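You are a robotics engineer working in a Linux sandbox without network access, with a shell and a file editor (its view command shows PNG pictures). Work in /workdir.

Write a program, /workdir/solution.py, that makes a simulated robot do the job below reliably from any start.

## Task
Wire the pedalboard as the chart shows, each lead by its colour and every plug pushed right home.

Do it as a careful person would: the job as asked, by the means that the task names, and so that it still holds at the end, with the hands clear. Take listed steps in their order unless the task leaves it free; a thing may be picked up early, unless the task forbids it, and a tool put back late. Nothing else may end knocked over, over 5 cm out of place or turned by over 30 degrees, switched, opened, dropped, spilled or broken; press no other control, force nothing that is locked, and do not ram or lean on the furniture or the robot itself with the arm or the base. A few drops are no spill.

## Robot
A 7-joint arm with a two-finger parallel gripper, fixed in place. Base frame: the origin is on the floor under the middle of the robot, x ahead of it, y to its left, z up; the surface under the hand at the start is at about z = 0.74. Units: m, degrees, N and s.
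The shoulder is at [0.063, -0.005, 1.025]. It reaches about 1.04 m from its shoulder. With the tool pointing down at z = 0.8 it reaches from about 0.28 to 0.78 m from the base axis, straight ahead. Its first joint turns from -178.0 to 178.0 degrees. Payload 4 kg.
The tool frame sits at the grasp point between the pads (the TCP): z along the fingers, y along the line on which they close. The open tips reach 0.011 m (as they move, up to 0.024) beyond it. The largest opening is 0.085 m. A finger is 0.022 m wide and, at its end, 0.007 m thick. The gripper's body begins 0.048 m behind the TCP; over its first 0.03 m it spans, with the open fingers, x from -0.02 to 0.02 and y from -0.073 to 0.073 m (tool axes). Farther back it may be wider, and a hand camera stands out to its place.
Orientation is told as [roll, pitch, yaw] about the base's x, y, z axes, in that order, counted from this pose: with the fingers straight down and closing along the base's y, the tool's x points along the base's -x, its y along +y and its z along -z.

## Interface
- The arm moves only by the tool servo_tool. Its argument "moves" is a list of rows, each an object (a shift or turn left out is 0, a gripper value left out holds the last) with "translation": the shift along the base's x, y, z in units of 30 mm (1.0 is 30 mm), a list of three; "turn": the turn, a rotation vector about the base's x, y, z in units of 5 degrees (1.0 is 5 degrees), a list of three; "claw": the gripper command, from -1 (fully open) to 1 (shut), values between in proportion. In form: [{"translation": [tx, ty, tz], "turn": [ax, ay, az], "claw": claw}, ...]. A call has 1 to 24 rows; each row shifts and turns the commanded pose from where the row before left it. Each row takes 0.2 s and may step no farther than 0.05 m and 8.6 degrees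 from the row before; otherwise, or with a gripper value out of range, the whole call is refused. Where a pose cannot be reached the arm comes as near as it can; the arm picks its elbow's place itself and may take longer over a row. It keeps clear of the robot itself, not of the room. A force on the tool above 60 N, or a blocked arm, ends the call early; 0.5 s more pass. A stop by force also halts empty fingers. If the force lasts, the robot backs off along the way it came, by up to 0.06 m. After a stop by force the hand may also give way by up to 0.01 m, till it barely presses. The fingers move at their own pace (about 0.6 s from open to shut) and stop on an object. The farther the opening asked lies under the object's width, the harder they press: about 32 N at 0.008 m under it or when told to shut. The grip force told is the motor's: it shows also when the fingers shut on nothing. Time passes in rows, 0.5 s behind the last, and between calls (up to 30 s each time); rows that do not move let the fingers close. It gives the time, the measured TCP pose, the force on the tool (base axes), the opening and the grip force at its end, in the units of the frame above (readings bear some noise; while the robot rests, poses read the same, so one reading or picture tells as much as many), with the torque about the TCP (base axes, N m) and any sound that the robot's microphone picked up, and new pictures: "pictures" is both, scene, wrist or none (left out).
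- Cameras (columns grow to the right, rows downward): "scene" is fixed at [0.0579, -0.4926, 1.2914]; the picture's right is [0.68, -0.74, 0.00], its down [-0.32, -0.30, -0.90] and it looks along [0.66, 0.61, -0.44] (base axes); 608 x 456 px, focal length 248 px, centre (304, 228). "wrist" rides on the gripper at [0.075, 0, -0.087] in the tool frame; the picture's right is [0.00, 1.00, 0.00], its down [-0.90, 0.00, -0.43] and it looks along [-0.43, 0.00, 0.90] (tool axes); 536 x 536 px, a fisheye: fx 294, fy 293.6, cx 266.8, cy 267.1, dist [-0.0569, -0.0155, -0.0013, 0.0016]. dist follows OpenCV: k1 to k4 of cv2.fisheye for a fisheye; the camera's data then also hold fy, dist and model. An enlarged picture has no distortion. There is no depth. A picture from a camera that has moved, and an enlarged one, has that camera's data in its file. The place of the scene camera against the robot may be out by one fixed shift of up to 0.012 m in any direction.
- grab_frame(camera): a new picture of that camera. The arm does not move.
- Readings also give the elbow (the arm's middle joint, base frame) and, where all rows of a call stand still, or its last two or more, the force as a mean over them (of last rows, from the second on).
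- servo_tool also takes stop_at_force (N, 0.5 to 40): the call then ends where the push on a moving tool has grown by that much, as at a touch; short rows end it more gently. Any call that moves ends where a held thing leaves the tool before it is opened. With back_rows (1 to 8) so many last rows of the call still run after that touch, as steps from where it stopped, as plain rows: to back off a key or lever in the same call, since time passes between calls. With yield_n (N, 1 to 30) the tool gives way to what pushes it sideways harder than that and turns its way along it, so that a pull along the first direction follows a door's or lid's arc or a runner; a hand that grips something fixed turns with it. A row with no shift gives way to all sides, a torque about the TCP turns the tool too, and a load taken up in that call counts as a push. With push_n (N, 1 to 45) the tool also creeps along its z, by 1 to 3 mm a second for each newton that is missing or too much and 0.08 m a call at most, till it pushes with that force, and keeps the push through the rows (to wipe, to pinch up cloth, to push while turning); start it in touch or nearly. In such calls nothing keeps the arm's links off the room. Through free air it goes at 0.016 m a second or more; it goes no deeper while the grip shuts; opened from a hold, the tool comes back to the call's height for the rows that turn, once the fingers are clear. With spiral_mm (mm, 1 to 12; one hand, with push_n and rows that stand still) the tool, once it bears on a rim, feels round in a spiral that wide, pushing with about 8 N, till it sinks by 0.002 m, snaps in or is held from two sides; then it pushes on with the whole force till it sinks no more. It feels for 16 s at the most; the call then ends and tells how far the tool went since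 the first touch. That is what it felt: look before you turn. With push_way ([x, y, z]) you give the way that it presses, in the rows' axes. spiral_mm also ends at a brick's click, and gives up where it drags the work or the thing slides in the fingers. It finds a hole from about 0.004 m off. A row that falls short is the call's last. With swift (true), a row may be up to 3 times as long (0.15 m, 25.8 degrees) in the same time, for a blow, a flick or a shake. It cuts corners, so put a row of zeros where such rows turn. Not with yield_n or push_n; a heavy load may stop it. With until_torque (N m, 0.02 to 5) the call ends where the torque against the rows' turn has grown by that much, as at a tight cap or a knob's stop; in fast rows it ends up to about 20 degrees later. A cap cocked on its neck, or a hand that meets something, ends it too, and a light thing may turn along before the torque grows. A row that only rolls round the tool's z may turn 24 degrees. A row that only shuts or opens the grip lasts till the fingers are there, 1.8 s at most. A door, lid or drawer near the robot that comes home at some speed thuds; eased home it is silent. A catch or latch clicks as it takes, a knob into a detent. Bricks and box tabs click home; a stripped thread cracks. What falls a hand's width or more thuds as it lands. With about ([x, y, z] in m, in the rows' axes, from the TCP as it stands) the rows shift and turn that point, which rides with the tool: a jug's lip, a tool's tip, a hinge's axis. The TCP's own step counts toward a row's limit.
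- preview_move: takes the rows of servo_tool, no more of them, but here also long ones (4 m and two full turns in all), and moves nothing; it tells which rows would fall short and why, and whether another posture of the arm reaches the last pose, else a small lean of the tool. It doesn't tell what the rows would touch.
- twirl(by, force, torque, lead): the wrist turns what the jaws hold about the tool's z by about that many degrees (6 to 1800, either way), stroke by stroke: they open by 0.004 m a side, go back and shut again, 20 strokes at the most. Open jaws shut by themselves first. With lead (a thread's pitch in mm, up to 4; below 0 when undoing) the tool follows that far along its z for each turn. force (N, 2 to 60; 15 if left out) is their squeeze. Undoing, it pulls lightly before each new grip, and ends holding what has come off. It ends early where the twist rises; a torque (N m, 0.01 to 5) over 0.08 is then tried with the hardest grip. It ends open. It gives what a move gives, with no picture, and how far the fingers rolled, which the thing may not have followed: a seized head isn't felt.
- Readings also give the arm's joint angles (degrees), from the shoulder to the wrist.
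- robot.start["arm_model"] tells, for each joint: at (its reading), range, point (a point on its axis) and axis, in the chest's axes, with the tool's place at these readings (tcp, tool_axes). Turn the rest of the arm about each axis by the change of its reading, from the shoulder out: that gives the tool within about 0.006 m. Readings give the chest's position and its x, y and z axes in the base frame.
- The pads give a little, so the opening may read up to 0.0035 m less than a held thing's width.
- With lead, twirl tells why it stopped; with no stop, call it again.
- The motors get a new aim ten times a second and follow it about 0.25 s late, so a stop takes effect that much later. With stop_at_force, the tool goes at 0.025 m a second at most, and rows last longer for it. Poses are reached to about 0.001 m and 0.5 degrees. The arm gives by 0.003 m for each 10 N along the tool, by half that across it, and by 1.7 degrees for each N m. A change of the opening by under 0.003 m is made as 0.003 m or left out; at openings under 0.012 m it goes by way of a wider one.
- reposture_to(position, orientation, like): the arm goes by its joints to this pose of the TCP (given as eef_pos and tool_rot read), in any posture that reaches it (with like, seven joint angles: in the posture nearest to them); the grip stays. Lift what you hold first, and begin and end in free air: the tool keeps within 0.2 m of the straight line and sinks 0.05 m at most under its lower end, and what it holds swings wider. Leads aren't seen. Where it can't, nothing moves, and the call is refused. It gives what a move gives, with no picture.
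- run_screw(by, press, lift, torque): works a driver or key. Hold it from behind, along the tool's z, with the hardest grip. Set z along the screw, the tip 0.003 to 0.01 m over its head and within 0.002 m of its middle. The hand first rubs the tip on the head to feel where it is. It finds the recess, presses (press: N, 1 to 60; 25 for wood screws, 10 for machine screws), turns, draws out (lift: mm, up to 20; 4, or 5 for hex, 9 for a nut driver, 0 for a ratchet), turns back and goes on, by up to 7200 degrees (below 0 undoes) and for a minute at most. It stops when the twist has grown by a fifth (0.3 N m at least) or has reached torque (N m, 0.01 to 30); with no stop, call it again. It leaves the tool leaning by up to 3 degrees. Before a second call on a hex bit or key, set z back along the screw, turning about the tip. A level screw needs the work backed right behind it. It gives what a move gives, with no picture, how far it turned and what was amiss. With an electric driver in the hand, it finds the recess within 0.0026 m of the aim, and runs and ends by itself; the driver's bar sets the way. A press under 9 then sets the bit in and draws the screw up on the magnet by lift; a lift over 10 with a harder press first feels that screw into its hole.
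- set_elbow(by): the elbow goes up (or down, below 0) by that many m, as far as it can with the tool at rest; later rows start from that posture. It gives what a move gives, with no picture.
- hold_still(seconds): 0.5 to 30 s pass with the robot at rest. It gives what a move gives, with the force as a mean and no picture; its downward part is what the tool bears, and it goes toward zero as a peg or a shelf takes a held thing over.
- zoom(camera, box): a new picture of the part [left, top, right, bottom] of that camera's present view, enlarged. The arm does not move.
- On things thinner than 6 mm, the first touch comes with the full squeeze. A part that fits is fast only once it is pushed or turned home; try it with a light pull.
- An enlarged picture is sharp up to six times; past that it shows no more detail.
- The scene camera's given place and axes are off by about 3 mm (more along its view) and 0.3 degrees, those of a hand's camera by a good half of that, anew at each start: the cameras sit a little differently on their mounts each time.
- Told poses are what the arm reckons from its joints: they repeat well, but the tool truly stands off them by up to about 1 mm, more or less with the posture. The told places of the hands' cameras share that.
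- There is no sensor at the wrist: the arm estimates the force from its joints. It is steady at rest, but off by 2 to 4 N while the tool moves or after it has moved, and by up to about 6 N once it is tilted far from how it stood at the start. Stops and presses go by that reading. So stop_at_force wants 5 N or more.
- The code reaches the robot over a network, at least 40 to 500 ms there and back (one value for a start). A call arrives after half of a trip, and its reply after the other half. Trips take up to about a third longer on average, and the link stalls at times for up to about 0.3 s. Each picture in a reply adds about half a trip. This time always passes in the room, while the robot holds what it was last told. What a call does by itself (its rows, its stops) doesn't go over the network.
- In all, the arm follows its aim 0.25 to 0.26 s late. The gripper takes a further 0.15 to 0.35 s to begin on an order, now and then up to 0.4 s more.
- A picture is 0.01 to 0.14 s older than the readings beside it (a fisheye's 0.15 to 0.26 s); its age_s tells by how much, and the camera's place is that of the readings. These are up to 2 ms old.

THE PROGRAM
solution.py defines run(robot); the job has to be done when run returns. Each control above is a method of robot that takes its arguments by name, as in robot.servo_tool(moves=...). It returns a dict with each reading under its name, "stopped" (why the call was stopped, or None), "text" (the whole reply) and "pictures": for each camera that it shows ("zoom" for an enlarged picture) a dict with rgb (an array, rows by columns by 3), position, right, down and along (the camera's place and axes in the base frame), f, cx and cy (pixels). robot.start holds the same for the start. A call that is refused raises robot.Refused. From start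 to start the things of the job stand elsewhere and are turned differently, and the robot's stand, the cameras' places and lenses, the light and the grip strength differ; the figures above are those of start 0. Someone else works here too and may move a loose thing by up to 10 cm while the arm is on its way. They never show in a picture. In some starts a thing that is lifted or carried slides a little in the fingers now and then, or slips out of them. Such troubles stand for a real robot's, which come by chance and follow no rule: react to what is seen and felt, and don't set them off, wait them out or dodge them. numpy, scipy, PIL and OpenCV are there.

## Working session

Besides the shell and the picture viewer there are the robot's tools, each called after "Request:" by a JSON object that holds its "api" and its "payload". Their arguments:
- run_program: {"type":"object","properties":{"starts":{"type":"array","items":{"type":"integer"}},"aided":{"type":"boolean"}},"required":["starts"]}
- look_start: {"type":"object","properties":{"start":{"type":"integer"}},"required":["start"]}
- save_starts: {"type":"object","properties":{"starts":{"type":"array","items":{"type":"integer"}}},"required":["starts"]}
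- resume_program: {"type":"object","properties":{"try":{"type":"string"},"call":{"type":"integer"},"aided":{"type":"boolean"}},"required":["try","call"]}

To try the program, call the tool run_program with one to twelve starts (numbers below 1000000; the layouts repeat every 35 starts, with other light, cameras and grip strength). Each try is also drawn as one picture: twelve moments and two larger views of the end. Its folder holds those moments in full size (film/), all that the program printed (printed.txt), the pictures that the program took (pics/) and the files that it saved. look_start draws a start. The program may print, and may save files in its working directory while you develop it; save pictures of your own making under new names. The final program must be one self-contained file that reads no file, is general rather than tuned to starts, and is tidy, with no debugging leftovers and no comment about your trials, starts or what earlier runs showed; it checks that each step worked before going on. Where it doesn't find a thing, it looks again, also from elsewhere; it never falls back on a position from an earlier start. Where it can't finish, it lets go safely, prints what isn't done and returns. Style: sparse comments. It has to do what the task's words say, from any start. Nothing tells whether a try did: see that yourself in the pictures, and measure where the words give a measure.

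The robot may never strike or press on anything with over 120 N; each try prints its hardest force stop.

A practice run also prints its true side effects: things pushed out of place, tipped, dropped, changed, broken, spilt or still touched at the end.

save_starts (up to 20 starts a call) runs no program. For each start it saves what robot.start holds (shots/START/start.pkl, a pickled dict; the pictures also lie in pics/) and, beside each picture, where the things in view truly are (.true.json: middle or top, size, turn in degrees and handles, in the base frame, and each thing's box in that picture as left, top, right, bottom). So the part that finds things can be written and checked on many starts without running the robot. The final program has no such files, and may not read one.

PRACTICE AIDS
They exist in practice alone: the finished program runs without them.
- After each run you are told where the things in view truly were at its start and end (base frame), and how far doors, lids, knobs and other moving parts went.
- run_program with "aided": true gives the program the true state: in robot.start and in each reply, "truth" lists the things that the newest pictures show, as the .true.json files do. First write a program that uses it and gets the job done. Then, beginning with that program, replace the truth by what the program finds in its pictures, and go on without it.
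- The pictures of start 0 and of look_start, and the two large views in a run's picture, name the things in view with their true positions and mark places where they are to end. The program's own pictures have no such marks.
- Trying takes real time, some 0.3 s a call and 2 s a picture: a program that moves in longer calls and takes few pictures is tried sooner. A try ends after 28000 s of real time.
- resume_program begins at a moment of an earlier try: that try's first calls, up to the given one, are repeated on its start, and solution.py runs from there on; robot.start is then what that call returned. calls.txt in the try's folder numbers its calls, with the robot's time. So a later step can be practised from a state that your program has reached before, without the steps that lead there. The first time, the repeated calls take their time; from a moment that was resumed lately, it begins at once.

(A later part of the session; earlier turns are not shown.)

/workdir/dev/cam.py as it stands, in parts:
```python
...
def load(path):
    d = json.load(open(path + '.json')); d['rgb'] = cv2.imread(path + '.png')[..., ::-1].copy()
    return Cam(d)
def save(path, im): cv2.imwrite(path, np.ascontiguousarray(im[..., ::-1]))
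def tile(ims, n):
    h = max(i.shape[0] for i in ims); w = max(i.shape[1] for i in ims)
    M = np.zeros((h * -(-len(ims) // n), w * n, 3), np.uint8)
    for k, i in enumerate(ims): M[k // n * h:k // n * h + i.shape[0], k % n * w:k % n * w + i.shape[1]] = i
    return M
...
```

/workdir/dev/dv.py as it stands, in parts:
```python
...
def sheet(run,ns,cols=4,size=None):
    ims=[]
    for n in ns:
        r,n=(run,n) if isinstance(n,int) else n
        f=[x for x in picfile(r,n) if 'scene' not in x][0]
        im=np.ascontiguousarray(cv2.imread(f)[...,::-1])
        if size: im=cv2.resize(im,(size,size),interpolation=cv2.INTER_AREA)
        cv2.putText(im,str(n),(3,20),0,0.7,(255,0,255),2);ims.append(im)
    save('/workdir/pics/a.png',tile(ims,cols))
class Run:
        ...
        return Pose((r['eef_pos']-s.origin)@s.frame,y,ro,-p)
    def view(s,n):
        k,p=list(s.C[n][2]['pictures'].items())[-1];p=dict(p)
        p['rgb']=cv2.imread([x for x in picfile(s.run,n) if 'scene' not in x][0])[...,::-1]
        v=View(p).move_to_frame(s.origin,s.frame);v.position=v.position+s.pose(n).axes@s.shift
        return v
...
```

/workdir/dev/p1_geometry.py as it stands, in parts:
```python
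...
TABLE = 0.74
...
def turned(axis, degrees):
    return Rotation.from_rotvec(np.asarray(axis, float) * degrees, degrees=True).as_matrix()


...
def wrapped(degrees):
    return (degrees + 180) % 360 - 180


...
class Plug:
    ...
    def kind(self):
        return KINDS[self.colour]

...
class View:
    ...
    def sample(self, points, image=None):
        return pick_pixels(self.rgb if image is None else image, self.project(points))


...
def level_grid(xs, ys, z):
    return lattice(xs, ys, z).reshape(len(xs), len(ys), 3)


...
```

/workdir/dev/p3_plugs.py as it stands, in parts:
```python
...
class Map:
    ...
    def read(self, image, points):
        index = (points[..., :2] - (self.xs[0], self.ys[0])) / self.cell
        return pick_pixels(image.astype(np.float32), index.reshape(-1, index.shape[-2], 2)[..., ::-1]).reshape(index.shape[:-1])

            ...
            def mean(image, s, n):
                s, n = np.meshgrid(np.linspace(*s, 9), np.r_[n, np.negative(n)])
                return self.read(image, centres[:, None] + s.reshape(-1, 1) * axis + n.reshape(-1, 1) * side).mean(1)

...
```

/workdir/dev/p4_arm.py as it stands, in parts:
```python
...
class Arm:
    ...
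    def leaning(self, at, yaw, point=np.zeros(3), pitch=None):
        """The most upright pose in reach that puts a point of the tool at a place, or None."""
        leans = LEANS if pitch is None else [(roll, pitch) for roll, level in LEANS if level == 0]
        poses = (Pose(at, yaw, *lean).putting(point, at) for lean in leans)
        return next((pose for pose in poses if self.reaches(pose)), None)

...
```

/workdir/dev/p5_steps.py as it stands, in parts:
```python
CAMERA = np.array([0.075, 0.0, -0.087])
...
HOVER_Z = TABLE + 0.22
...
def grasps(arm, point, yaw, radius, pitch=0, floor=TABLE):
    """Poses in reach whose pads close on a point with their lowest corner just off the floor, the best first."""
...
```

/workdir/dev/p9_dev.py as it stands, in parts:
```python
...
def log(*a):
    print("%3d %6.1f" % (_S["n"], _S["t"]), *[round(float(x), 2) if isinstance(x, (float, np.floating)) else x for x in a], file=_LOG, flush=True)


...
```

Request:
{"api": "run_program", "payload": {"starts": [16,1,5], "aided": true}}

```text
start 16: the program ran to its end; ended at 402 s after 179 calls; force stops 0; side effects: none; picture: runs/012_start16/film.png
truly, at the start (base frame, m): red patch lead middle [0.288, 0.363, 0.744]; red jack plug middle [0.333, 0.453, 0.747], turned -46.0 degrees; red jack plug middle [0.378, 0.407, 0.747], turned -45.0 degrees; blue patch lead middle [-0.006, 0.605, 0.745]; blue jack plug middle [0.028, 0.717, 0.747], turned -32.0 degrees; blue jack plug middle [0.082, 0.677, 0.747], turned -34.0 degrees; yellow power lead middle [0.184, 0.466, 0.742]; yellow power plug middle [0.259, 0.553, 0.745], turned -57.0 degrees; yellow power plug middle [0.294, 0.499, 0.745], turned -57.0 degrees; green power lead middle [0.543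, 0.209, 0.743]; green power plug middle [0.528, 0.305, 0.745], turned -10.0 degrees; green power plug middle [0.591, 0.294, 0.745], turned -10.0 degrees; black power lead middle [0.081, 0.601, 0.743]; black power plug middle [0.142, 0.668, 0.745], turned -65.0 degrees; black power plug middle [0.176, 0.613, 0.745], turned -63.0 degrees
truly, at the end (base frame, m): red patch lead middle [0.183, 0.625, 0.763]; red jack plug middle [0.272, 0.64, 0.777], turned -46.0 degrees; red jack plug middle [0.23, 0.682, 0.777], turned -45.0 degrees; blue patch lead middle [0.337, 0.45, 0.767]; blue jack plug middle [0.47, 0.442, 0.777], turned -45.0 degrees; blue jack plug middle [0.329, 0.583, 0.777], turned -44.0 degrees; yellow power lead middle [0.218, 0.557, 0.759]; yellow power plug middle [0.196, 0.705, 0.777], turned -45.0 degrees; yellow power plug middle [0.366, 0.536, 0.778], turned -45.0 degrees; green power lead middle [0.293, 0.507, 0.764]; green power plug middle [0.394, 0.507, 0.777], turned -45.0 degrees; green power plug middle [0.295, 0.606, 0.778], turned -44.0 degrees; black power lead middle [0.415, 0.389, 0.761]; black power plug middle [0.493, 0.408, 0.777], turned -45.0 degrees; black power plug middle [0.422, 0.479, 0.777], turned -45.0 degrees; wiring chart middle [0.497, 0.757, 0.873], turned -44.0 degrees
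All ten plugs are home.

start 1: the program ran to its end; ended at 1092 s after 551 calls; force stops 0; side effects: none; picture: runs/012_start1/film.png
truly, at the start (base frame, m): red patch lead middle [0.321, 0.281, 0.745]; red jack plug middle [0.329, 0.382, 0.747], turned -22.0 degrees; red jack plug middle [0.386, 0.356, 0.747], turned -23.0 degrees; blue patch lead middle [-0.013, 0.763, 0.743]; blue jack plug middle [0.082, 0.828, 0.747], turned -72.0 degrees; blue jack plug middle [0.102, 0.767, 0.747], turned -72.0 degrees; yellow power lead middle [0.335, 0.365, 0.742]; yellow power plug middle [0.363, 0.476, 0.745], turned -31.0 degrees; yellow power plug middle [0.418, 0.443, 0.745], turned -31.0 degrees; green power lead middle [0.424, 0.247, 0.743]; green power plug middle [0.501, 0.306, 0.745], turned -71.0 degrees; green power plug middle [0.522, 0.245, 0.745], turned -71.0 degrees; black power lead middle [0.172, 0.486, 0.743]; black power plug middle [0.165, 0.578, 0.745], turned -16.0 degrees; black power plug middle [0.227, 0.561, 0.745], turned -16.0 degrees
truly, at the end (base frame, m): red patch lead middle [0.183, 0.622, 0.762]; red jack plug middle [0.272, 0.64, 0.777], turned -46.0 degrees; red jack plug middle [0.23, 0.682, 0.777], turned -45.0 degrees; blue patch lead middle [-0.013, 0.763, 0.743]; blue jack plug middle [0.082, 0.828, 0.747], turned -72.0 degrees; blue jack plug middle [0.102, 0.767, 0.747], turned -72.0 degrees; yellow power lead middle [0.225, 0.564, 0.768]; yellow power plug middle [0.366, 0.536, 0.777], turned -45.0 degrees; yellow power plug middle [0.196, 0.705, 0.777], turned -45.0 degrees; green power lead middle [0.292, 0.506, 0.767]; green power plug middle [0.394, 0.508, 0.777], turned -45.0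 degrees; green power plug middle [0.295, 0.606, 0.778], turned -45.0 degrees; black power lead middle [0.414, 0.387, 0.761]; black power plug middle [0.493, 0.408, 0.777], turned -45.0 degrees; black power plug middle [0.423, 0.479, 0.777], turned -45.0 degrees; wiring chart middle [0.465, 0.782, 0.873], turned -46.0 degrees
Trying again: the blue plug is not where it was seen
Trying again: a place is out of reach
Trying again: a place is out of reach
Trying again: a place is out of reach
Trying again: a place is out of reach
Trying again: a place is out of reach
Trying again: a place is out of reach
Trying again: a place is out of reach
Trying again: a place is out of reach
Trying again: the blue plug is not where it was seen
Trying again: a place is out of reach
Trying again: a place is out of reach
Trying again: a place is out of reach
Trying again: a place is out of reach
Trying again: a place is out of reach
Trying again: a place is out of reach
Trying again: the blue plug is not where it was seen
Trying again: a place is out of reach
Trying again: a place is out of reach
Trying again: a place is out of reach
Trying again: a place is out of reach
Trying again: a place is out of reach
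Trying again: a place is out of reach
Trying again: a place is out of reach
Not done: blue in CHORUS OUT, blue in DELAY IN

start 5: the program ran to its end; ended at 558 s after 215 calls; force stops 0; side effects: none; picture: runs/012_start5/film.png
truly, at the start (base frame, m): red patch lead middle [0.5, 0.257, 0.745]; red jack plug middle [0.491, 0.357, 0.747], turned -13.0 degrees; red jack plug middle [0.55, 0.343, 0.747], turned -12.0 degrees; blue patch lead middle [0.153, 0.506, 0.745]; blue jack plug middle [0.158, 0.62, 0.747], turned -17.0 degrees; blue jack plug middle [0.209, 0.604, 0.747], turned -16.0 degrees; yellow power lead middle [0.261, 0.485, 0.743]; yellow power plug middle [0.374, 0.533, 0.745], turned -76.0 degrees; yellow power plug middle [0.366, 0.465, 0.745], turned -81.0 degrees; green power lead middle [0.545, 0.242, 0.743]; black power lead middle [0.196, 0.484, 0.743]; black power plug middle [0.269, 0.538, 0.745], turned -72.0 degrees; black power plug middle [0.29, 0.481, 0.745], turned -75.0 degrees
truly, at the end (base frame, m): red patch lead middle [0.289, 0.587, 0.762]; red jack plug middle [0.378, 0.605, 0.777], turned -46.0 degrees; red jack plug middle [0.336, 0.647, 0.777], turned -45.0 degrees; blue patch lead middle [0.444, 0.415, 0.767]; blue jack plug middle [0.576, 0.407, 0.777], turned -45.0 degrees; blue jack plug middle [0.435, 0.548, 0.777], turned -45.0 degrees; yellow power lead middle [0.388, 0.542, 0.773]; yellow power plug middle [0.303, 0.67, 0.777], turned 137.0 degrees; yellow power plug middle [0.472, 0.5, 0.777], turned 135.0 degrees; green power lead middle [0.399, 0.473, 0.765]; green power plug middle [0.5, 0.472, 0.778], turned -45.0 degrees; green power plug middle [0.401, 0.571, 0.777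], turned -45.0 degrees; black power lead middle [0.507, 0.409, 0.772]; black power plug middle [0.599, 0.374, 0.777], turned -47.0 degrees; black power plug middle [0.529, 0.444, 0.777], turned -46.0 degrees; wiring chart middle [0.58, 0.744, 0.873], turned -47.0 degrees
All ten plugs are home.
```

```bash
cd /workdir; grep -v "   \. \|survey\|expect" runs/012_start16/log.txt | cut -c1-160; cat > dev/ends.py <<'E'
from dv import *
runs=sorted(glob.glob(f'/workdir/runs/{sys.argv[1]}_start*'),key=lambda r:int(r.split('start')[-1]))
ims=[]
for r in runs:
    f=sorted(glob.glob(r+'/pics/*wrist*.png'))[-1]
    im=np.ascontiguousarray(cv2.imread(f)[40:330,:,::-1]);cv2.putText(im,r.split('/')[-1],(3,20),0,0.6,(255,0,255),2);ims.append(im)
save('/workdir/pics/a.png',tile(ims,3))
E
cd dev; python3 ends.py 012
```

```text
  4   15.3 calibrate [ 1.95  0.55 -1.76] 0.78
 10   20.6 board 12 [ 0.   -0.02  0.  ] 3.11
 12   22.9 STEP black POWER 12V
 14   25.4 hover black [-92.9 159.6 745.4] yaw -18.2 pitch 0.0 score 0.94 0 err [ 0.4 -0.1  0.4] yaw -0.1 truepitch 0
 14   25.4 cover 0.0 False
 16   30.3 down [ 0.41 -0.05  0.69]
 20   41.3 in hand black [ -53.8 -110.1  778.2] yaw 0.2 pitch -0.8 score 0.82 err [-0.3  1.1  0.2] yaw 0.3 truepitch 0
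 20   41.3 hole [array([0.63, 1.21, 0.  ])]
 20   41.3 room 3.45 6.09
 22   47.2 pressed [-1.31 -0.19  0.  ] heard: snap
 26   52.1 STEP black DELAY 12V
 28   56.2 hover black [-105.5   89.4  745.5] yaw 70.1 pitch -0.0 score 0.97 0 err [-0.7  0.4 -1.5] yaw -1.8 truepitch 5
 28   56.2 cover 0.0 False
 30   61.1 down [-0.04 -0.76 -0.41]
 34   86.6 in hand black [ -54.5 -209.6  779.3] yaw 0.6 pitch -6.7 score 0.71 err [-0.8  0.6  1.3] yaw -1.3 truepitch 5
 36   88.2 in hand black [ -59.6 -210.7  778.3] yaw -0.1 pitch -0.3 score 0.71 err [-1.6  0.9  2.3] yaw 1.0 truepitch -2
 36   88.2 hole [array([0.89, 1.33, 0.  ])]
 36   88.2 room 2.69 12.65
 38   94.6 pressed [-2.8   0.01  0.52] heard: snap
 42   99.1 STEP red CHORUS IN
 44  101.1 hover red [-106.  -66.  747.] yaw -0.3 pitch 0.0 score 1.00 0 err [-0.1 -1.7 -0. ] yaw 0.8 truepitch 0
 44  101.1 cover 0.0 False
 46  106.0 down [ 0.12  0.1  -0.31]
 50  115.7 in hand red [-81.8 110.5 776.4] yaw 0.1 pitch 0.8 score 1.00 err [ 0.4  0.4 -0.6] yaw 0.3 truepitch 0
 50  115.7 hole [array([1.41, 0.91, 0.  ])]
 50  115.7 room 7.34 5.8
 52  122.5 pressed [-0.7  -0.14 -0.91] heard: snap
 56  127.4 STEP red DRIVE OUT
 58  130.8 hover red [-128.6  -16.4  747. ] yaw -64.8 pitch -0.0 score 0.94 15 err [-0.3 -0.7  0.2] yaw 0.3 truepitch 1
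 58  130.8 cover 0.0 False
 60  135.6 down [0.44 0.55 0.89]
 64  156.9 in hand red [-82.9 170.7 777.7] yaw 0.0 pitch -0.3 score 1.00 err [-0.1  0.4 -0.1] yaw 0.2 truepitch 1
 64  156.9 hole [array([1.14, 1.14, 0.  ])]
 64  156.9 room 7.11 5.91
 66  162.9 pressed [-11.43  -0.36  -0.8 ] 
 67  164.4 pushed [-11.25  -0.26  -1.26] 
 69  166.9 in hand red [-81.2 169.6 777.6] yaw 0.1 pitch 1.6 score 1.00 err [ 0.2  0.7 -0.6] yaw 0.2 truepitch -1
 69  166.9 hole [array([0.93, 1.27, 0.  ])]
 69  166.9 room 7.22 5.91
 71  173.8 pressed [ 0.11 -0.44 -1.03] heard: snap
 75  178.4 STEP yellow DRIVE 18V
 77  180.6 hover yellow [-77.5  57.6 745.5] yaw -11.4 pitch 0.0 score 1.00 0 err [-0.2 -0.9 -0.5] yaw -0.3 truepitch 0
 77  180.6 cover 0.0 False
 79  185.9 down [-0.28  0.15 -0.11]
 83  195.5 in hand yellow [-55.5 210.1 779.4] yaw 0.2 pitch -1.9 score 0.94 err [-1.9  1.   2.4] yaw 0.3 truepitch 0
 83  195.5 hole [array([1.57, 1.37, 0.  ])]
 83  195.5 room 2.96 5.9
 85  201.6 pressed [-2.91 -0.23  0.79] heard: snap
 89  206.5 STEP yellow POWER 18V
 91  210.1 hover yellow [-82.5  -2.4 745.4] yaw -49.3 pitch 0.0 score 1.00 0 err [-0.2 -0.9 -0.6] yaw -0.2 truepitch 0
 91  210.1 cover 0.0 False
 93  215.1 down [ 0.13 -0.52 -0.01]
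 97  226.3 in hand yellow [-55.1 -29.9 778.4] yaw -0.2 pitch -1.5 score 1.00 err [-1.  -0.   1.4] yaw -0.1 truepitch 0
 97  226.3 hole [array([0.78, 1.06, 0.  ])]
 97  226.3 room 2.47 6.09
 99  232.3 pressed [-2.    0.23  0.68] heard: snap
103  237.3 STEP green POWER 9V
105  240.1 hover green [ -63.5 -307.1  745.4] yaw 35.0 pitch 0.0 score 1.00 0 err [-0.4  0.   0.4] yaw 0.1 truepitch 0
105  240.1 cover 0.0 False
107  245.0 down [ 0.33 -0.49 -0.81]
111  255.9 in hand green [-54.5 -69.5 778.1] yaw 0.1 pitch -1.5 score 0.94 err [-1.   0.7  2.1] yaw 0.2 truepitch 0
111  255.9 hole [array([0.92, 1.15, 0.  ])]
111  255.9 room 3.82 5.99
113  262.3 pressed [-1.83  0.19  0.48] heard: snap
117  267.0 STEP green CHORUS 9V
119  270.1 hover green [ -65.7 -262.5  745.4] yaw -54.0 pitch 0.0 score 1.00 0 err [-0.6 -1.4 -0.6] yaw 0.1 truepitch 0
119  270.1 cover 0.0 False
121  275.0 down [-0.31 -0.14 -0.51]
125  301.0 in hand green [-55.7  69.5 778.7] yaw -0.1 pitch -1.7 score 0.97 err [-1.8  0.4  1.7] yaw 0.0 truepitch 0
125  301.0 hole [array([0.77, 1.12, 0.  ])]
125  301.0 room 2.42 6.08
127  306.6 pressed [-2.41 -0.26  1.07] heard: snap
131  311.3 STEP blue CHORUS OUT
133  313.3 hover blue [-123.4  267.8  747. ] yaw 11.2 pitch -0.0 score 0.94 0 err [-0.  -0.9 -0. ] yaw -0.6 truepitch 0
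133  313.3 cover 0.0 False
135  318.7 down [ 0.23 -0.25 -0.21]
139  329.2 in hand blue [-83.5  30.7 776.9] yaw 0.4 pitch 1.0 score 1.00 err [-0.5  0.5 -0.1] yaw 0.5 truepitch 0
139  329.2 hole [array([1.54, 1.05, 0.  ])]
139  329.2 room 6.86 6.1
141  336.3 pressed [-0.92  0.11 -0.74] heard: snap
145  341.2 STEP blue DELAY IN
147  344.9 hover blue [-148.1  192.9  747. ] yaw 71.2 pitch 0.0 score 1.00 0 err [ 0.1 -0.5 -0. ] yaw 0.3 truepitch 0
147  344.9 cover 0.0 False
149  349.7 down [ 0.37  0.92 -0.51]
153  375.1 in hand blue [ -81.  -168.9  777.1] yaw 0.1 pitch 0.7 score 1.00 err [-0.4  0.2  0.1] yaw 0.2 truepitch 0
153  375.1 hole [array([0.67, 0.8 , 0.  ])]
153  375.1 room 7.28 5.99
155  382.0 pressed [-0.24  0.14 -0.77] heard: snap
159  386.1 seat DELAY 12V 0.28 1.0
161  387.6 seat DELAY IN 0.55 0.69
163  389.1 seat POWER 12V 0.27 1.0
165  390.5 seat POWER 9V 0.06 1.0
167  391.9 seat POWER 18V 0.13 1.0
169  393.4 seat CHORUS OUT 0.18 1.0
171  394.8 seat CHORUS 9V -0.28 1.0
173  396.3 seat CHORUS IN -0.23 0.94
175  397.8 seat DRIVE OUT 0.51 0.67
177  399.5 seat DRIVE 18V -0.63 0.72
```

View /workdir/pics/a.png

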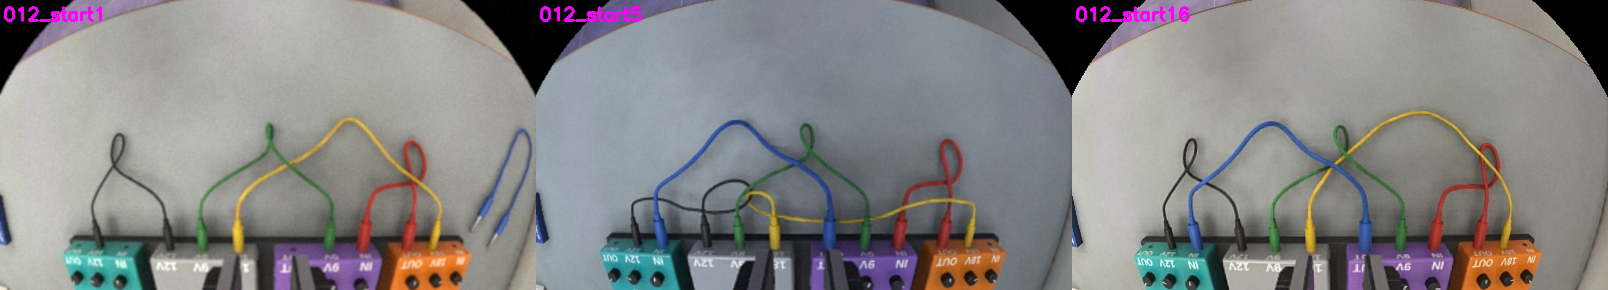

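```bash
cd /workdir && cat > dev/lg.sh <<'E'
#!/bin/bash
grep -v "   \. \|survey\|expect\|cover 0.0 False\| hole \[array\| room \| seat .* -\?[01]\.[0-9]* [01]\.\| down \[.* -\?[01]\.[0-9 ]*\]" /workdir/runs/$1/log.txt | cut -c1-${2:-150}
E
chmod +x dev/lg.sh; dev/lg.sh 012_start5; echo; grep -n -A28 "STEP blue" runs/012_start1/log.txt | head -50 | cut -c1-200
```

```text
  4   16.2 calibrate [ 2.    1.44 -3.98] 0.83
 10   23.4 board 12 [ 0.01 -0.02  0.  ] -1.03
 12   26.6 STEP black POWER 12V
 14   29.7 hover black [-156.8   85.7  745.4] yaw -29.8 pitch 0.0 score 0.78 0 err [-0.1  0.7  0.4] yaw 0.2 truepitch 0
 20   47.1 in hand black [ -53.2 -110.7  776.5] yaw -0.2 pitch -1.3 score 0.82 err [ 0.1 -0.6  0.5] yaw -0.3 truepitch 0
 22   54.3 pressed [ 1.24 -0.3  -2.76] heard: snap
 26   60.0 STEP black DELAY 12V
 28   64.8 hover black [-126.7  112.   745.4] yaw 81.2 pitch 0.0 score 0.94 0 err [ 1.  -0.6 -0.6] yaw -0.8 truepitch 0
 34   98.3 in hand black [ -53.2 -210.5  777. ] yaw 0.2 pitch -1.2 score 0.76 err [ 0.1  0.  -0. ] yaw 0.1 truepitch 0
 36  106.1 pressed [ 1.56  0.17 -3.92] heard: snap
 44  117.8 STEP red CHORUS IN
 46  120.8 hover red [-110.9 -150.5  746.9] yaw 32.2 pitch 0.0 score 0.86 100 err [-0.3 -0.5 -0.1] yaw 0.2 truepitch 0
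 46  120.8 cover 10.83 False
 49  123.9 pinch costs 27 [458 468 477 476 454 396 351 324 305 281 276 278 300 300 301 293 291 250 208 240 224 176 177 166 150 139  98  46  16   4   6
 49  123.9 TOW red 29 [-168.61 -184.42  765.5 ] 32.2 [13 14 15 16 17 22 23]
 52  132.8 pinched 4.4
 52  132.8 place [-258.39  -96.77  765.5 ] 32.2
 60  159.3 STEP red CHORUS IN
 62  162.4 hover red [-203.1  -60.1  746.7] yaw 35.5 pitch 0.0 score 0.92 0 err [-0.1 -0.7 -0.3] yaw 0.5 truepitch 0
 68  179.0 in hand red [-81.7 110.3 775.8] yaw 0.4 pitch 0.5 score 1.00 err [ 0.2 -0.1 -1.2] yaw -0.6 truepitch 0
 70  186.9 pressed [ 1.6   0.14 -4.25] heard: snap
 74  192.3 STEP red DRIVE OUT
 76  196.2 hover red [-141.3   -8.3  745.1] yaw -58.4 pitch 0.0 score 1.00 0 err [ 0.8  1.5 -1.9] yaw -0.4 truepitch 0
 82  223.7 in hand red [-79.9 170.1 777.8] yaw -0.2 pitch 0.9 score 1.00 err [ 0.6  0.2 -1.2] yaw -0.3 truepitch 0
 84  231.5 pressed [ 1.35  0.   -2.89] heard: snap
 90  239.7 STEP yellow DRIVE 18V
 92  245.1 hover yellow [-109.1  -18.9  745.5] yaw 85.5 pitch -0.0 score 1.00 142 err [ 0.9 -0.7 -0.5] yaw 179.5 truepitch 3
 94  251.3 down [ 1.24 -1.87  9.29]
 99  258.7 pinch costs 14 [279 238 209 194 190 192 213 248 266 259 225 177 178 124  81  60  59  70  91 100  93  82  63  44  29  23  24  26  28  30  32
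 99  258.7 TOW yellow 25 [-113.4   -94.68  765.5 ] 88.49 []
102  268.9 pinched 2.2
102  268.9 place [-152.    -95.97  765.5 ] 88.49
109  287.7 STEP yellow DRIVE 18V
111  293.3 hover yellow [-145.7  -21.3  745.4] yaw 112.3 pitch 0.0 score 1.00 0 err [ 1.7 -0.9 -0.6] yaw -179.7 truepitch 0
117  311.3 in hand yellow [-53.  209.9 778.2] yaw 0.0 pitch -2.0 score 0.94 err [-0.9  0.4  1.2] yaw 180.0 truepitch 0
119  318.4 pressed [ 0.04  0.47 -1.2 ] heard: snap
123  324.1 STEP yellow POWER 18V
125  330.6 hover yellow [-142.2  -29.1  745.5] yaw 133.4 pitch -0.0 score 1.00 0 err [ 1.7  0.4 -0.5] yaw 172.4 truepitch 4
131  350.7 in hand yellow [-54.4 -29.3 779.4] yaw 0.2 pitch -5.6 score 0.91 err [-1.   0.2  2.4] yaw 173.2 truepitch 3
133  352.9 in hand yellow [-59.2 -29.6 777.5] yaw 0.2 pitch -0.2 score 0.88 err [-1.6 -0.1  1.5] yaw -175.9 truepitch -2
135  360.7 pressed [ 0.27  0.28 -1.84] heard: snap
139  366.6 STEP green POWER 9V
141  369.7 hover green [ -61.4 -268.2  745.4] yaw -7.5 pitch 0.0 score 0.89 0 err [ 0.3  0.3 -0.6] yaw 0.4 truepitch 0
147  386.9 in hand green [-53.6 -69.9 777.4] yaw 0.0 pitch -1.6 score 1.00 err [-0.3  0.6  0.4] yaw -0.0 truepitch 0
149  394.9 pressed [ 0.85 -0.2  -3.16] heard: snap
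153  400.6 STEP green CHORUS 9V
155  405.1 hover green [ -85.4 -265.5  745.4] yaw -62.6 pitch 0.0 score 1.00 0 err [ 1.1  0.9 -0.6] yaw -0.6 truepitch 0
161  437.5 in hand green [-54.4  70.3 777. ] yaw -0.6 pitch -1.2 score 0.91 err [-0.2  0.1  1. ] yaw -0.6 truepitch -1
163  445.1 pressed [ 1.26 -0.02 -2.51] heard: snap
167  450.9 STEP blue CHORUS OUT
169  454.7 hover blue [-133.9  222.6  745. ] yaw 31.9 pitch -0.0 score 0.92 0 err [ 0.8 -0.5 -2. ] yaw -1.2 truepitch 0
175  471.6 in hand blue [-80.6  30.  777.9] yaw 0.1 pitch 1.5 score 1.00 err [ 0.5 -0.6 -1.1] yaw 0.1 truepitch 0
177  479.4 pressed [ 1.74 -0.63 -2.8 ] heard: snap
181  484.9 STEP blue DELAY IN
183  489.1 hover blue [-156.8  194.3  745.8] yaw 75.2 pitch -0.0 score 1.00 0 err [ 1.1 -1.2 -1.2] yaw 0.1 truepitch 0
189  521.3 in hand blue [ -80.7 -170.3  776.9] yaw 0.1 pitch 1.0 score 1.00 err [ 0.3 -0.1 -1.1] yaw 0.1 truepitch 0
191  529.5 pressed [ 1.91  0.46 -4.58] heard: snap

209:143  405.1 STEP blue CHORUS OUT
210-144  408.1       . servo 6  [ 55.5 291.8 917.7] [20.1, -25.7, 11.4] F [-0.8  0.6 -2.4] w 0.0228 j [-35, -122, -64, -89] e 1.2 
211-145  408.1 SETBACK the blue plug is not where it was seen
212-146  410.3       . servo 1  [ 55.7 291.5 918.2] [20.1, -25.7, 11.4] F [-0.9  0.5 -2.4] w 0.0228 j [-35, -122, -64, -89] e 1.2 
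213-147  411.6       . servo 2  [ 55.6 291.5 918.2] [20.1, -25.7, 11.4] F [-0.9  0.5 -2.4] w 0.0228 j [-35, -122, -64, -89] e 1.2 
214-148  413.8       . servo 6  [-61.  306.5 997.7] [6.5, -17.7, 42.8] F [-1.5  1.3 -0.9] w 0.0228 j [-46, -129, -82, -59] e 1.25 
215-149  413.8   survey blue [-16.5 381.1 747. ] yaw -25.0 pitch 0.0 score 0.84 err [ 0.3 -1.1  0. ] yaw 2.0 truepitch 0
216-150  416.8       . servo 5  [-84.2 150.3 970.2] [0.2, -0.3, 44.9] F [-0.9  2.1  0. ] w 0.0228 j [-50, -140, -90, -51] e 1.27 
217-151  416.8   survey blue [-18.2 382.2 747. ] yaw -25.0 pitch 0.0 score 0.77 err [-1.4 -0.   0. ] yaw 2.0 truepitch 0
218-152  419.9       . servo 5  [-62.  306.4 997.4] [6.2, -18.1, 43.0] F [-0.6 -0.3  0.9] w 0.0228 j [-44, -130, -81, -60] e 1.25 
219-153  419.9   survey blue [-16.8 381.8 747. ] yaw -25.0 pitch 0.0 score 0.84 err [ 0.  -0.3  0. ] yaw 2.0 truepitch 0
220-154  423.5       . servo 8  [-85.2  -0.1 970.8] [0.1, -0.2, 44.9] F [-1.1  0.4 -0.7] w 0.0228 j [-53, -143, -82, -44] e 1.32 
221-156  426.2       . servo 5  [ -85.  -150.5  970.1] [-0.1, 0.1, 45.0] F [-0.6  0.8 -0.6] w 0.0228 j [-55, -144, -79, -30] e 1.33 
222-158  429.0       . servo 5  [ -85.4 -300.4  969.8] [-0.1, 0.2, 45.0] F [-2.5  0.9 -0.7] w 0.0228 j [-56, -143, -81, -14] e 1.33 
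223:159  429.0 STEP blue CHORUS OUT
224-159  429.0 SETBACK a place is out of reach
225-160  431.6       . servo 1  [ -85.3 -300.2  969.9] [-0.2, 0.2, 45.0] F [-2.3  1.2 -0.6] w 0.0228 j [-56, -143, -81, -14] e 1.33 
226-161  433.0       . servo 2  [ -85.3 -300.2  969.9] [-0.2, 0.2, 45.0] F [-2.3  1.1 -0.7] w 0.0228 j [-56, -143, -81, -14] e 1.33 
227-162  437.1       . servo 15  [-62.5 306.7 997.3] [6.6, -18.0, 43.1] F [-0.4  0.8 -0.7] w 0.0228 j [-44, -131, -81, -60] e 1.25 
228-163  437.1   survey blue [-17.2 382.2 747. ] yaw -25.0 pitch 0.0 score 0.86 err [-0.4 -0.   0. ] yaw 2.0 truepitch 0
229-164  440.0       . servo 5  [-84.9 149.9 970.1] [0.2, -0.3, 44.8] F [-1.8  0.4  0.5] w 0.0228 j [-50, -140, -90, -51] e 1.27 
230-165  440.0   survey blue [-18.6 382.7 747. ] yaw -25.0 pitch 0.0 score 0.78 err [-1.8  0.5  0. ] yaw 2.0 truepitch 0
231-166  443.2       . servo 5  [-62.  307.2 997.8] [6.0, -17.9, 43.2] F [-2.8  0.2 -0.1] w 0.0228 j [-45, -130, -82, -59] e 1.25 
232-167  443.2   survey blue [-18.2 382.2 747. ] yaw -25.0 pitch 0.0 score 0.86 err [-1.4 -0.   0. ] yaw 2.0 truepitch 0
233-168  446.8       . servo 8  [-85.4  -0.1 969.5] [-0.1, -0.1, 45.1] F [-1.6  1.   0.4] w 0.0228 j [-53, -143, -82, -44] e 1.32 
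234-170  449.6       . servo 5  [ -85.2 -149.9  969.7] [-0.1, -0.1, 45.1] F [-1.3  0.6 -0.2] w 0.0228 j [-55, -144, -79, -30] e 1.33 
235-172  452.4       . servo 5  [ -84.7 -300.   969.5] [-0.1, -0.1, 45.0] F [-2.5  1.1  0.1] w 0.0228 j [-56, -143, -80, -14] e 1.32 
236:173  452.4 STEP blue CHORUS OUT
237-173  452.4 SETBACK a place is out of reach
238-174  455.2       . servo 1  [ -84.7 -299.7  969.7] [-0.1, -0.1, 45.1] F [-2.5  0.9  0.1] w 0.0228 j [-56, -143, -80, -14] e 1.32 
239-175  456.5       . servo 2  [ -84.7 -299.7  969.7] [-0.1, -0.1, 45.1] F [-2.5  0.9  0.2] w 0.0228 j [-56, -143, -80, -14] e 1.32 
240-176  460.6       . servo 15  [-63.4 306.4 997.8] [6.3, -17.7, 43.3] F [-0.8 -0.1 -0.7] w 0.0228 j [-44, -131, -81, -59] e 1.25 
241-177  460.6   survey blue [-17.4 382.3 747. ] yaw -25.0 pitch 0.0 score 0.86 err [-0.5  0.1  0. ] yaw 2.0 truepitch 0
242-178  463.8       . servo 5  [-86.2 150.3 970.7] [0.4, 0.0, 45.1] F [-1.   0.6  0.2] w 0.0228 j [-50, -140, -90, -51] e 1.27 
243-179  463.8   survey blue [-18.2 383.2 747. ] yaw -25.0 pitch 0.0 score 0.74 err [-1.4  1.   0. ] yaw 2.0 truepitch 0
244-180  467.0       . servo 5  [-62.3 306.3 997.9] [6.5, -17.9, 42.9] F [-0.6 -0.8  0. ] w 0.0228 j [-45, -130, -81, -60] e 1.25 
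245-181  467.0   survey blue [-17.8 381.8 747. ] yaw -25.0 pitch 0.0 score 0.84 err [-1.  -0.3  0. ] yaw 2.0 truepitch 0
246-182  470.7       . servo 8  [-86.2   0.1 970.1] [0.2, 0.0, 44.7] F [-1.8  1.2 -0.5] w 0.0228 j [-55, -142, -82, -45] e 1.31 
247-184  473.6       . servo 5  [ -86.1 -150.4  969.8] [0.2, -0.1, 44.7] F [-1.8  0.7 -0.1] w 0.0228 j [-57, -143, -79, -31] e 1.33 
248-186  476.3       . servo 5  [ -85.1 -299.9  970.3] [-0.1, 0.2, 44.9] F [-1.6  1.1  0.4] w 0.0228 j [-58, -142, -81, -15] e 1.32 
249:187  476.3 STEP blue CHORUS OUT
250-187  476.3 SETBACK a place is out of reach
251-188  479.0       . servo 1  [ -86.4 -300.5  970.2] [-0.2, 0.2, 44.8] F [-1.1  0.8  0.5] w 0.0228 j [-57, -142, -81, -15] e 1.32 
252-189  480.4       . servo 2  [ -86.4 -300.5  970.2] [-0.2, 0.2, 44.8] F [-1.1  0.8  0.6] w 0.0228 j [-57, -142, -81, -15] e 1.32 
253-190  484.5       . servo 15  [-61.1 306.7 997.7] [6.1, -18.0, 43.5] F [-0.6 -0.8 -0.4] w 0.0228 j [-45, -130, -82, -59] e 1.25 
254-191  484.5   survey blue [-16.2 382.2 747. ] yaw -25.0 pitch 0.0 score 0.83 err [ 0.6 -0.   0. ] yaw 2.0 truepitch 0
255-192  487.4       . servo 5  [-84.4 149.7 970.2] [0.3, -0.2, 45.0] F [-1.8  0.4  0.3] w 0.0228 j [-51, -139, -91, -51] e 1.27 
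256-193  487.4   survey blue [-18.3 382.7 747. ] yaw -25.0 pitch 0.0 score 0.78 err [-1.5  0.6  0. ] yaw 2.0 truepitch 0
257-194  490.6       . servo 5  [-61.6 306.7 997.8] [6.6, -17.7, 43.3] F [-1.3  0.3 -0.1] w 0.0228 j [-46, -129, -82, -59] e 1.25 
258-195  490.6   survey blue [-16.7 381.3 747. ] yaw -25.0 pitch 0.0 score 0.85 err [ 0.1 -0.9  0. ] yaw 2.0 truepitch 0
```

```bash
cd /workdir/dev && cat > t_reach.py <<'E'
from dv import *
G=pickle.load(open('guess.pkl','rb'))
class A(Arm):
    def __init__(s,sh): s._s=sh
    shoulder=property(lambda s:s._s)
    def easy_yaw(s,p,y): return y
rows=[];ALL={}
for s in range(35):
    st=pickle.load(open(f'/workdir/shots/{s}/start.pkl','rb'))
    _,o,yaw=G[s];F=turned(Z,yaw)
    sh=(np.add(st['chest position'],st['arm_model']['point'][1])-o)@F
    arm=A(sh);T={}
    for cam in ('scene','wrist'):
        t=json.load(open(f'/workdir/shots/{s}/pics/000_{cam}.true.json'));t=t if isinstance(t,list) else t['things']
        for x in t:
            if 'plug' in x['name']: T[tuple(x['centre'])]=x
    P=[Plug(t['name'].split()[0],(np.array(t['centre'])-o)@F,wrapped(t['yaw']+90-yaw)) for t in T.values()]
    ALL[s]=(sh,P)
    out=[]
    for c in ('green','red','yellow','black','blue'):
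        Q=[p for p in P if p.colour==c]
        out.append('%4d %4d %4d'%(*(np.mean([p.centre[:2] for p in Q],0)*1000),Q[0].yaw) if Q else ' '*14)
    bad=[]
    for p in P:
        h=arm.leaning(np.r_[p.centre[:2],HOVER_Z],p.yaw,CAMERA);g=next(grasps(arm,p.centre,p.yaw,p.kind.radius,6),None)
        if h is None or g is None or abs(g.roll)>6 or g.pitch>15: bad.append((p.colour,int(np.linalg.norm((p.centre-sh)[:2])*1000),h and (h.roll,h.pitch),g and (g.roll,g.pitch)))
    print('%2d sh %4d %4d %4d |'%(s,*(sh*1000)),' |'.join(out),bad or '')
pickle.dump({s:(sh,[astuple(p) for p in P]) for s,(sh,P) in ALL.items()},open('layouts.pkl','wb'))
E
python3 t_reach.py
```

```text
 0 sh -492 -154 1024 |  -89 -323  -28 |-166  -33   -9 | -71  -91   16 | -81  116  -13 |-151  251   23 
 1 sh -614 -198 1024 | -107 -328  -27 |-146 -152   22 | -58 -113   13 |-114  102   28 | -23  335  -28 [('blue', 827, None, (18, 24)), ('blue', 767, (18, 30), (9, 15))]
 2 sh -610 -119 1024 |  -56 -221   28 |-182   -6    2 | -62   48  -31 | -63  208    7 | -45  333    3 
 3 sh -599  -60 1024 | -151 -209  -19 |-122  -90  -26 | -56   71    2 | -40  219   -7 |-135  266    1 
 4 sh -615 -199 1024 |  -33 -328  -29 |-102 -112   14 | -52   54    5 |-146   37   -3 |-216  240   25 
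 5 sh -647 -107 1024 |                | -79 -192   31 | -77   19  -32 |-132   92  -28 |-125  232   27 
 6 sh -647 -110 1024 | -131 -287   23 | -83 -140   18 | -66   16  -30 | -71  192    1 |-155  271  -15 
 7 sh -555 -188 1024 |  -19 -331   22 | -93 -153   29 |-103  -29   22 | -48   87    0 |               
 8 sh -639 -122 1024 |  -30 -311   29 |-111  -86   10 | -81   26   15 | -85  147    9 | -87  254  -16 
 9 sh -593  -78 1024 |    2 -334  -17 | -47 -113  -25 | -80   14    6 | -59  150  -20 | -53  312  -20 
10 sh -598 -211 1024 |   -8 -333  -20 | -45 -111    7 | -73    0   24 | -64  135  -17 |-103  283   29 
11 sh -663 -116 1024 |  -73 -268  -10 |-130 -118  -16 | -97   40    1 | -65  180   22 | -67  308  -14 
12 sh -570  -97 1024 | -133 -278  -13 |-159  -12    3 | -56   28   -8 |-105  167  -34 |-160  262   -6 
13 sh -556 -109 1024 |  -29 -329   19 | -57 -185   -5 | -93   -8   30 | -66  149    4 | -87  322    3 
14 sh -632 -154 1025 |   -2 -329  -12 |-123 -124   -7 | -25  110    3 | -89  159  -15 |-103  293  -34 
15 sh -495   -3 1024 |  -78 -299   33 | -94 -123   13 |-102  -13  -21 | -55   86   -7 |-112  287   11 
16 sh -594 -249 1024 |  -26 -357   38 | -90 -123    2 | -85    0   -9 | -95  164  -17 |-135  275   16 
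17 sh -496  -99 1024 |  -65 -325    5 | -93 -153   26 | -59  -41    3 | -77  168   29 | -59  339  -12 
18 sh -617 -142 1024 | -103 -298  -25 | -78 -116   31 | -98   47   22 | -69  177   32 | -60  320  -19 [('blue', 751, (15, 27), (3, 18))]
19 sh -569 -199 1024 | -118 -286    2 |-151 -107   23 | -85   30  -17 |-164   78   17 | -50  331   17 
20 sh -487  -59 1024 |  -99 -307  -33 |-103 -154   -8 | -68  -28   12 |-108  119    2 | -87  255    8 
21 sh -553 -187 1024 | -112 -295    8 |-121 -169   11 | -80  -14   13 |-109   90   -5 |-175  206   28 
22 sh -565 -165 1025 |  -54 -221   -3 | -66  -88    6 | -87   56   -8 | -80  156    7 | -85  297   36 
23 sh -547 -189 1024 | -135 -265  -14 |-111 -123   -1 | -74   -7  -14 | -79  180  -19 | -77  315  -20 
24 sh -581 -175 1025 | -146 -253  -16 | -81 -135  -24 | -51   37   30 | -90  142    0 |-172  250   -4 
25 sh -611  -81 1024 |  -80 -310   31 | -87 -135   26 |-116   21    6 | -99  122  -25 |  27  354   -2 [('blue', 793, None, (3, 21))]
26 sh -462 -187 1024 |  -28 -312   -8 |-103 -115   23 | -43    9   14 | -88  116   36 | -87  241   12 
27 sh -601 -222 1024 |  -55 -198    9 |-151  -65    2 | -52  -97   -5 |-128  104  -26 | -65  307    4 [('blue', 774, (21, 30), (3, 18))]
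28 sh -608 -175 1024 |  -41 -357  -30 |-124 -184  -36 | -90  -38    0 | -95   95   32 |-123  247    4 
29 sh -610 -119 1024 |  -21 -321  -26 | -64 -128   18 | -75   13   -2 | -60  164    2 |-152  257   17 
30 sh -550 -204 1024 | -116 -285   -9 | -98 -161  -30 | -83  -47  -16 | -55  105   11 | -64  337   31 
31 sh -490  -73 1024 | -195 -207  -12 | -94 -115  -26 | -68   64   -4 | -70  208   -7 |   1  367  -12 
32 sh -616 -209 1024 |  -62 -201    6 |-165  -36   15 | -44  -65    2 | -81  113  -17 | -58  329    7 [('blue', 795, None, (3, 21))]
33 sh -500 -203 1024 | -179 -230   -3 |-161 -111    9 | -87   38  -35 | -92  185  -11 | -76  320  -25 
34 sh -578 -275 1024 | -155 -217    9 | -56 -160  -22 |-104  -32  -21 | -95  139    0 |-113  275   31 
```

```bash
cd /workdir/dev && cat > /tmp/s.py <<'E'
import sys,time; sys.path.insert(0,'/workdir/dev')
exec(open('/workdir/dev/dv.py').read())
G=pickle.load(open('guess.pkl','rb'))
for s in range(35):
    _,o,yaw=G[s];F=turned(Z,yaw);T={}
    for cam in ('scene','wrist'):
        t=json.load(open(f'/workdir/shots/{s}/pics/000_{cam}.true.json'));t=t if isinstance(t,list) else t['things']
        for x in t:
            if x['name'] in('pick tin','boxed pickup','wiring chart'): T[x['name']]=x
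    if s<12: print(s,[(k[:4],np.int32(((np.array(x['centre'])-o)@F)*1000).tolist(),x.get('size') if s<1 else '') for k,x in T.items()])
ims=[]
for run,n in (('012_start1',149),('012_start1',158),('012_start5',166),('012_start16',131)):
    R=Run(run);v=R.view(n)
    y0=0.35 if v.position[1]>0 else -0.35
    g=level_grid(np.arange(0.15,-0.35,-0.00125),np.arange(y0+0.25,y0-0.25,-0.00125),TABLE)
    im=v.sample(g)
    for y in np.arange(-0.6,0.61,0.1):
        c=int((y0+0.25-y)/0.00125);cv2.line(im,(c,0),(c,400),(255,0,255),1);cv2.putText(im,'%.1f'%y,(c+2,12),0,0.4,(255,0,255),1)
    for x in (0,-0.1,-0.2,-0.3):
        r=int((0.15-x)/0.00125);cv2.line(im,(0,r),(400,r),(255,0,255),1)
    ims.append(im)
save('/workdir/pics/a.png',tile(ims,4))
E
python3 /tmp/s.py
```

```text
0 [('wiri', [229, 4, 873], [0.42, 0.193, 0.265])]
1 []
2 [('pick', [-162, -481, 749], '')]
3 [('pick', [-151, -474, 749], '')]
4 [('pick', [-157, -494, 749], '')]
5 []
6 []
7 [('pick', [-156, -499, 749], ''), ('boxe', [-26, -501, 750], '')]
8 [('pick', [-141, -487, 749], ''), ('boxe', [-11, -489, 750], '')]
9 [('pick', [-146, -491, 749], '')]
10 []
11 []Traceback (most recent call last):
  File "/tmp/s.py", line 13, in <module>
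    R=Run(run);v=R.view(n)
                 ~~~~~~^^^
  File "<string>", line 44, in view
IndexError: list index out of range
```

View /workdir/pics/a.png

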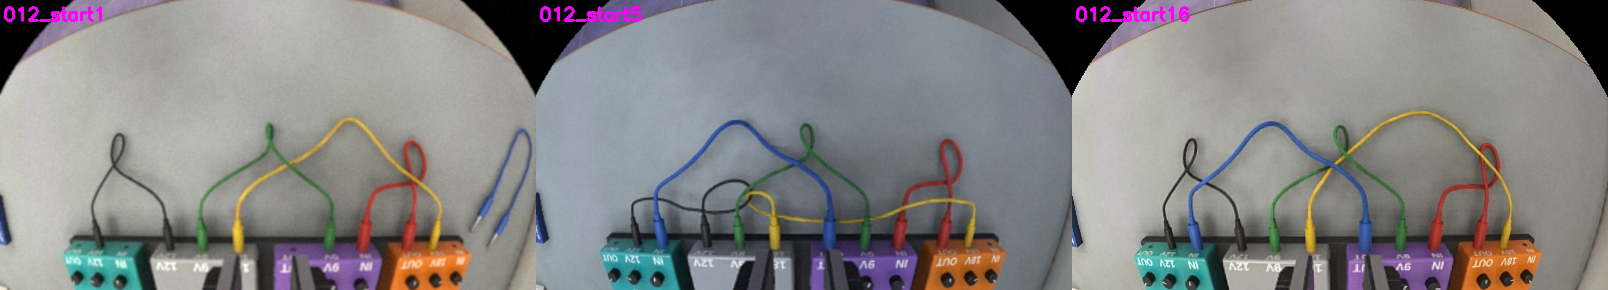

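```bash
cd /workdir/dev && sed -i "s/^    def view(s,n):/    def view(s,n):\n        while not s.C[n][2].get('pictures'): n-=1/" dv.py && sed -i 's/if s<12: print/if s<0: print/' /tmp/s.py && python3 /tmp/s.py && echo ok
```

```text
ok
```

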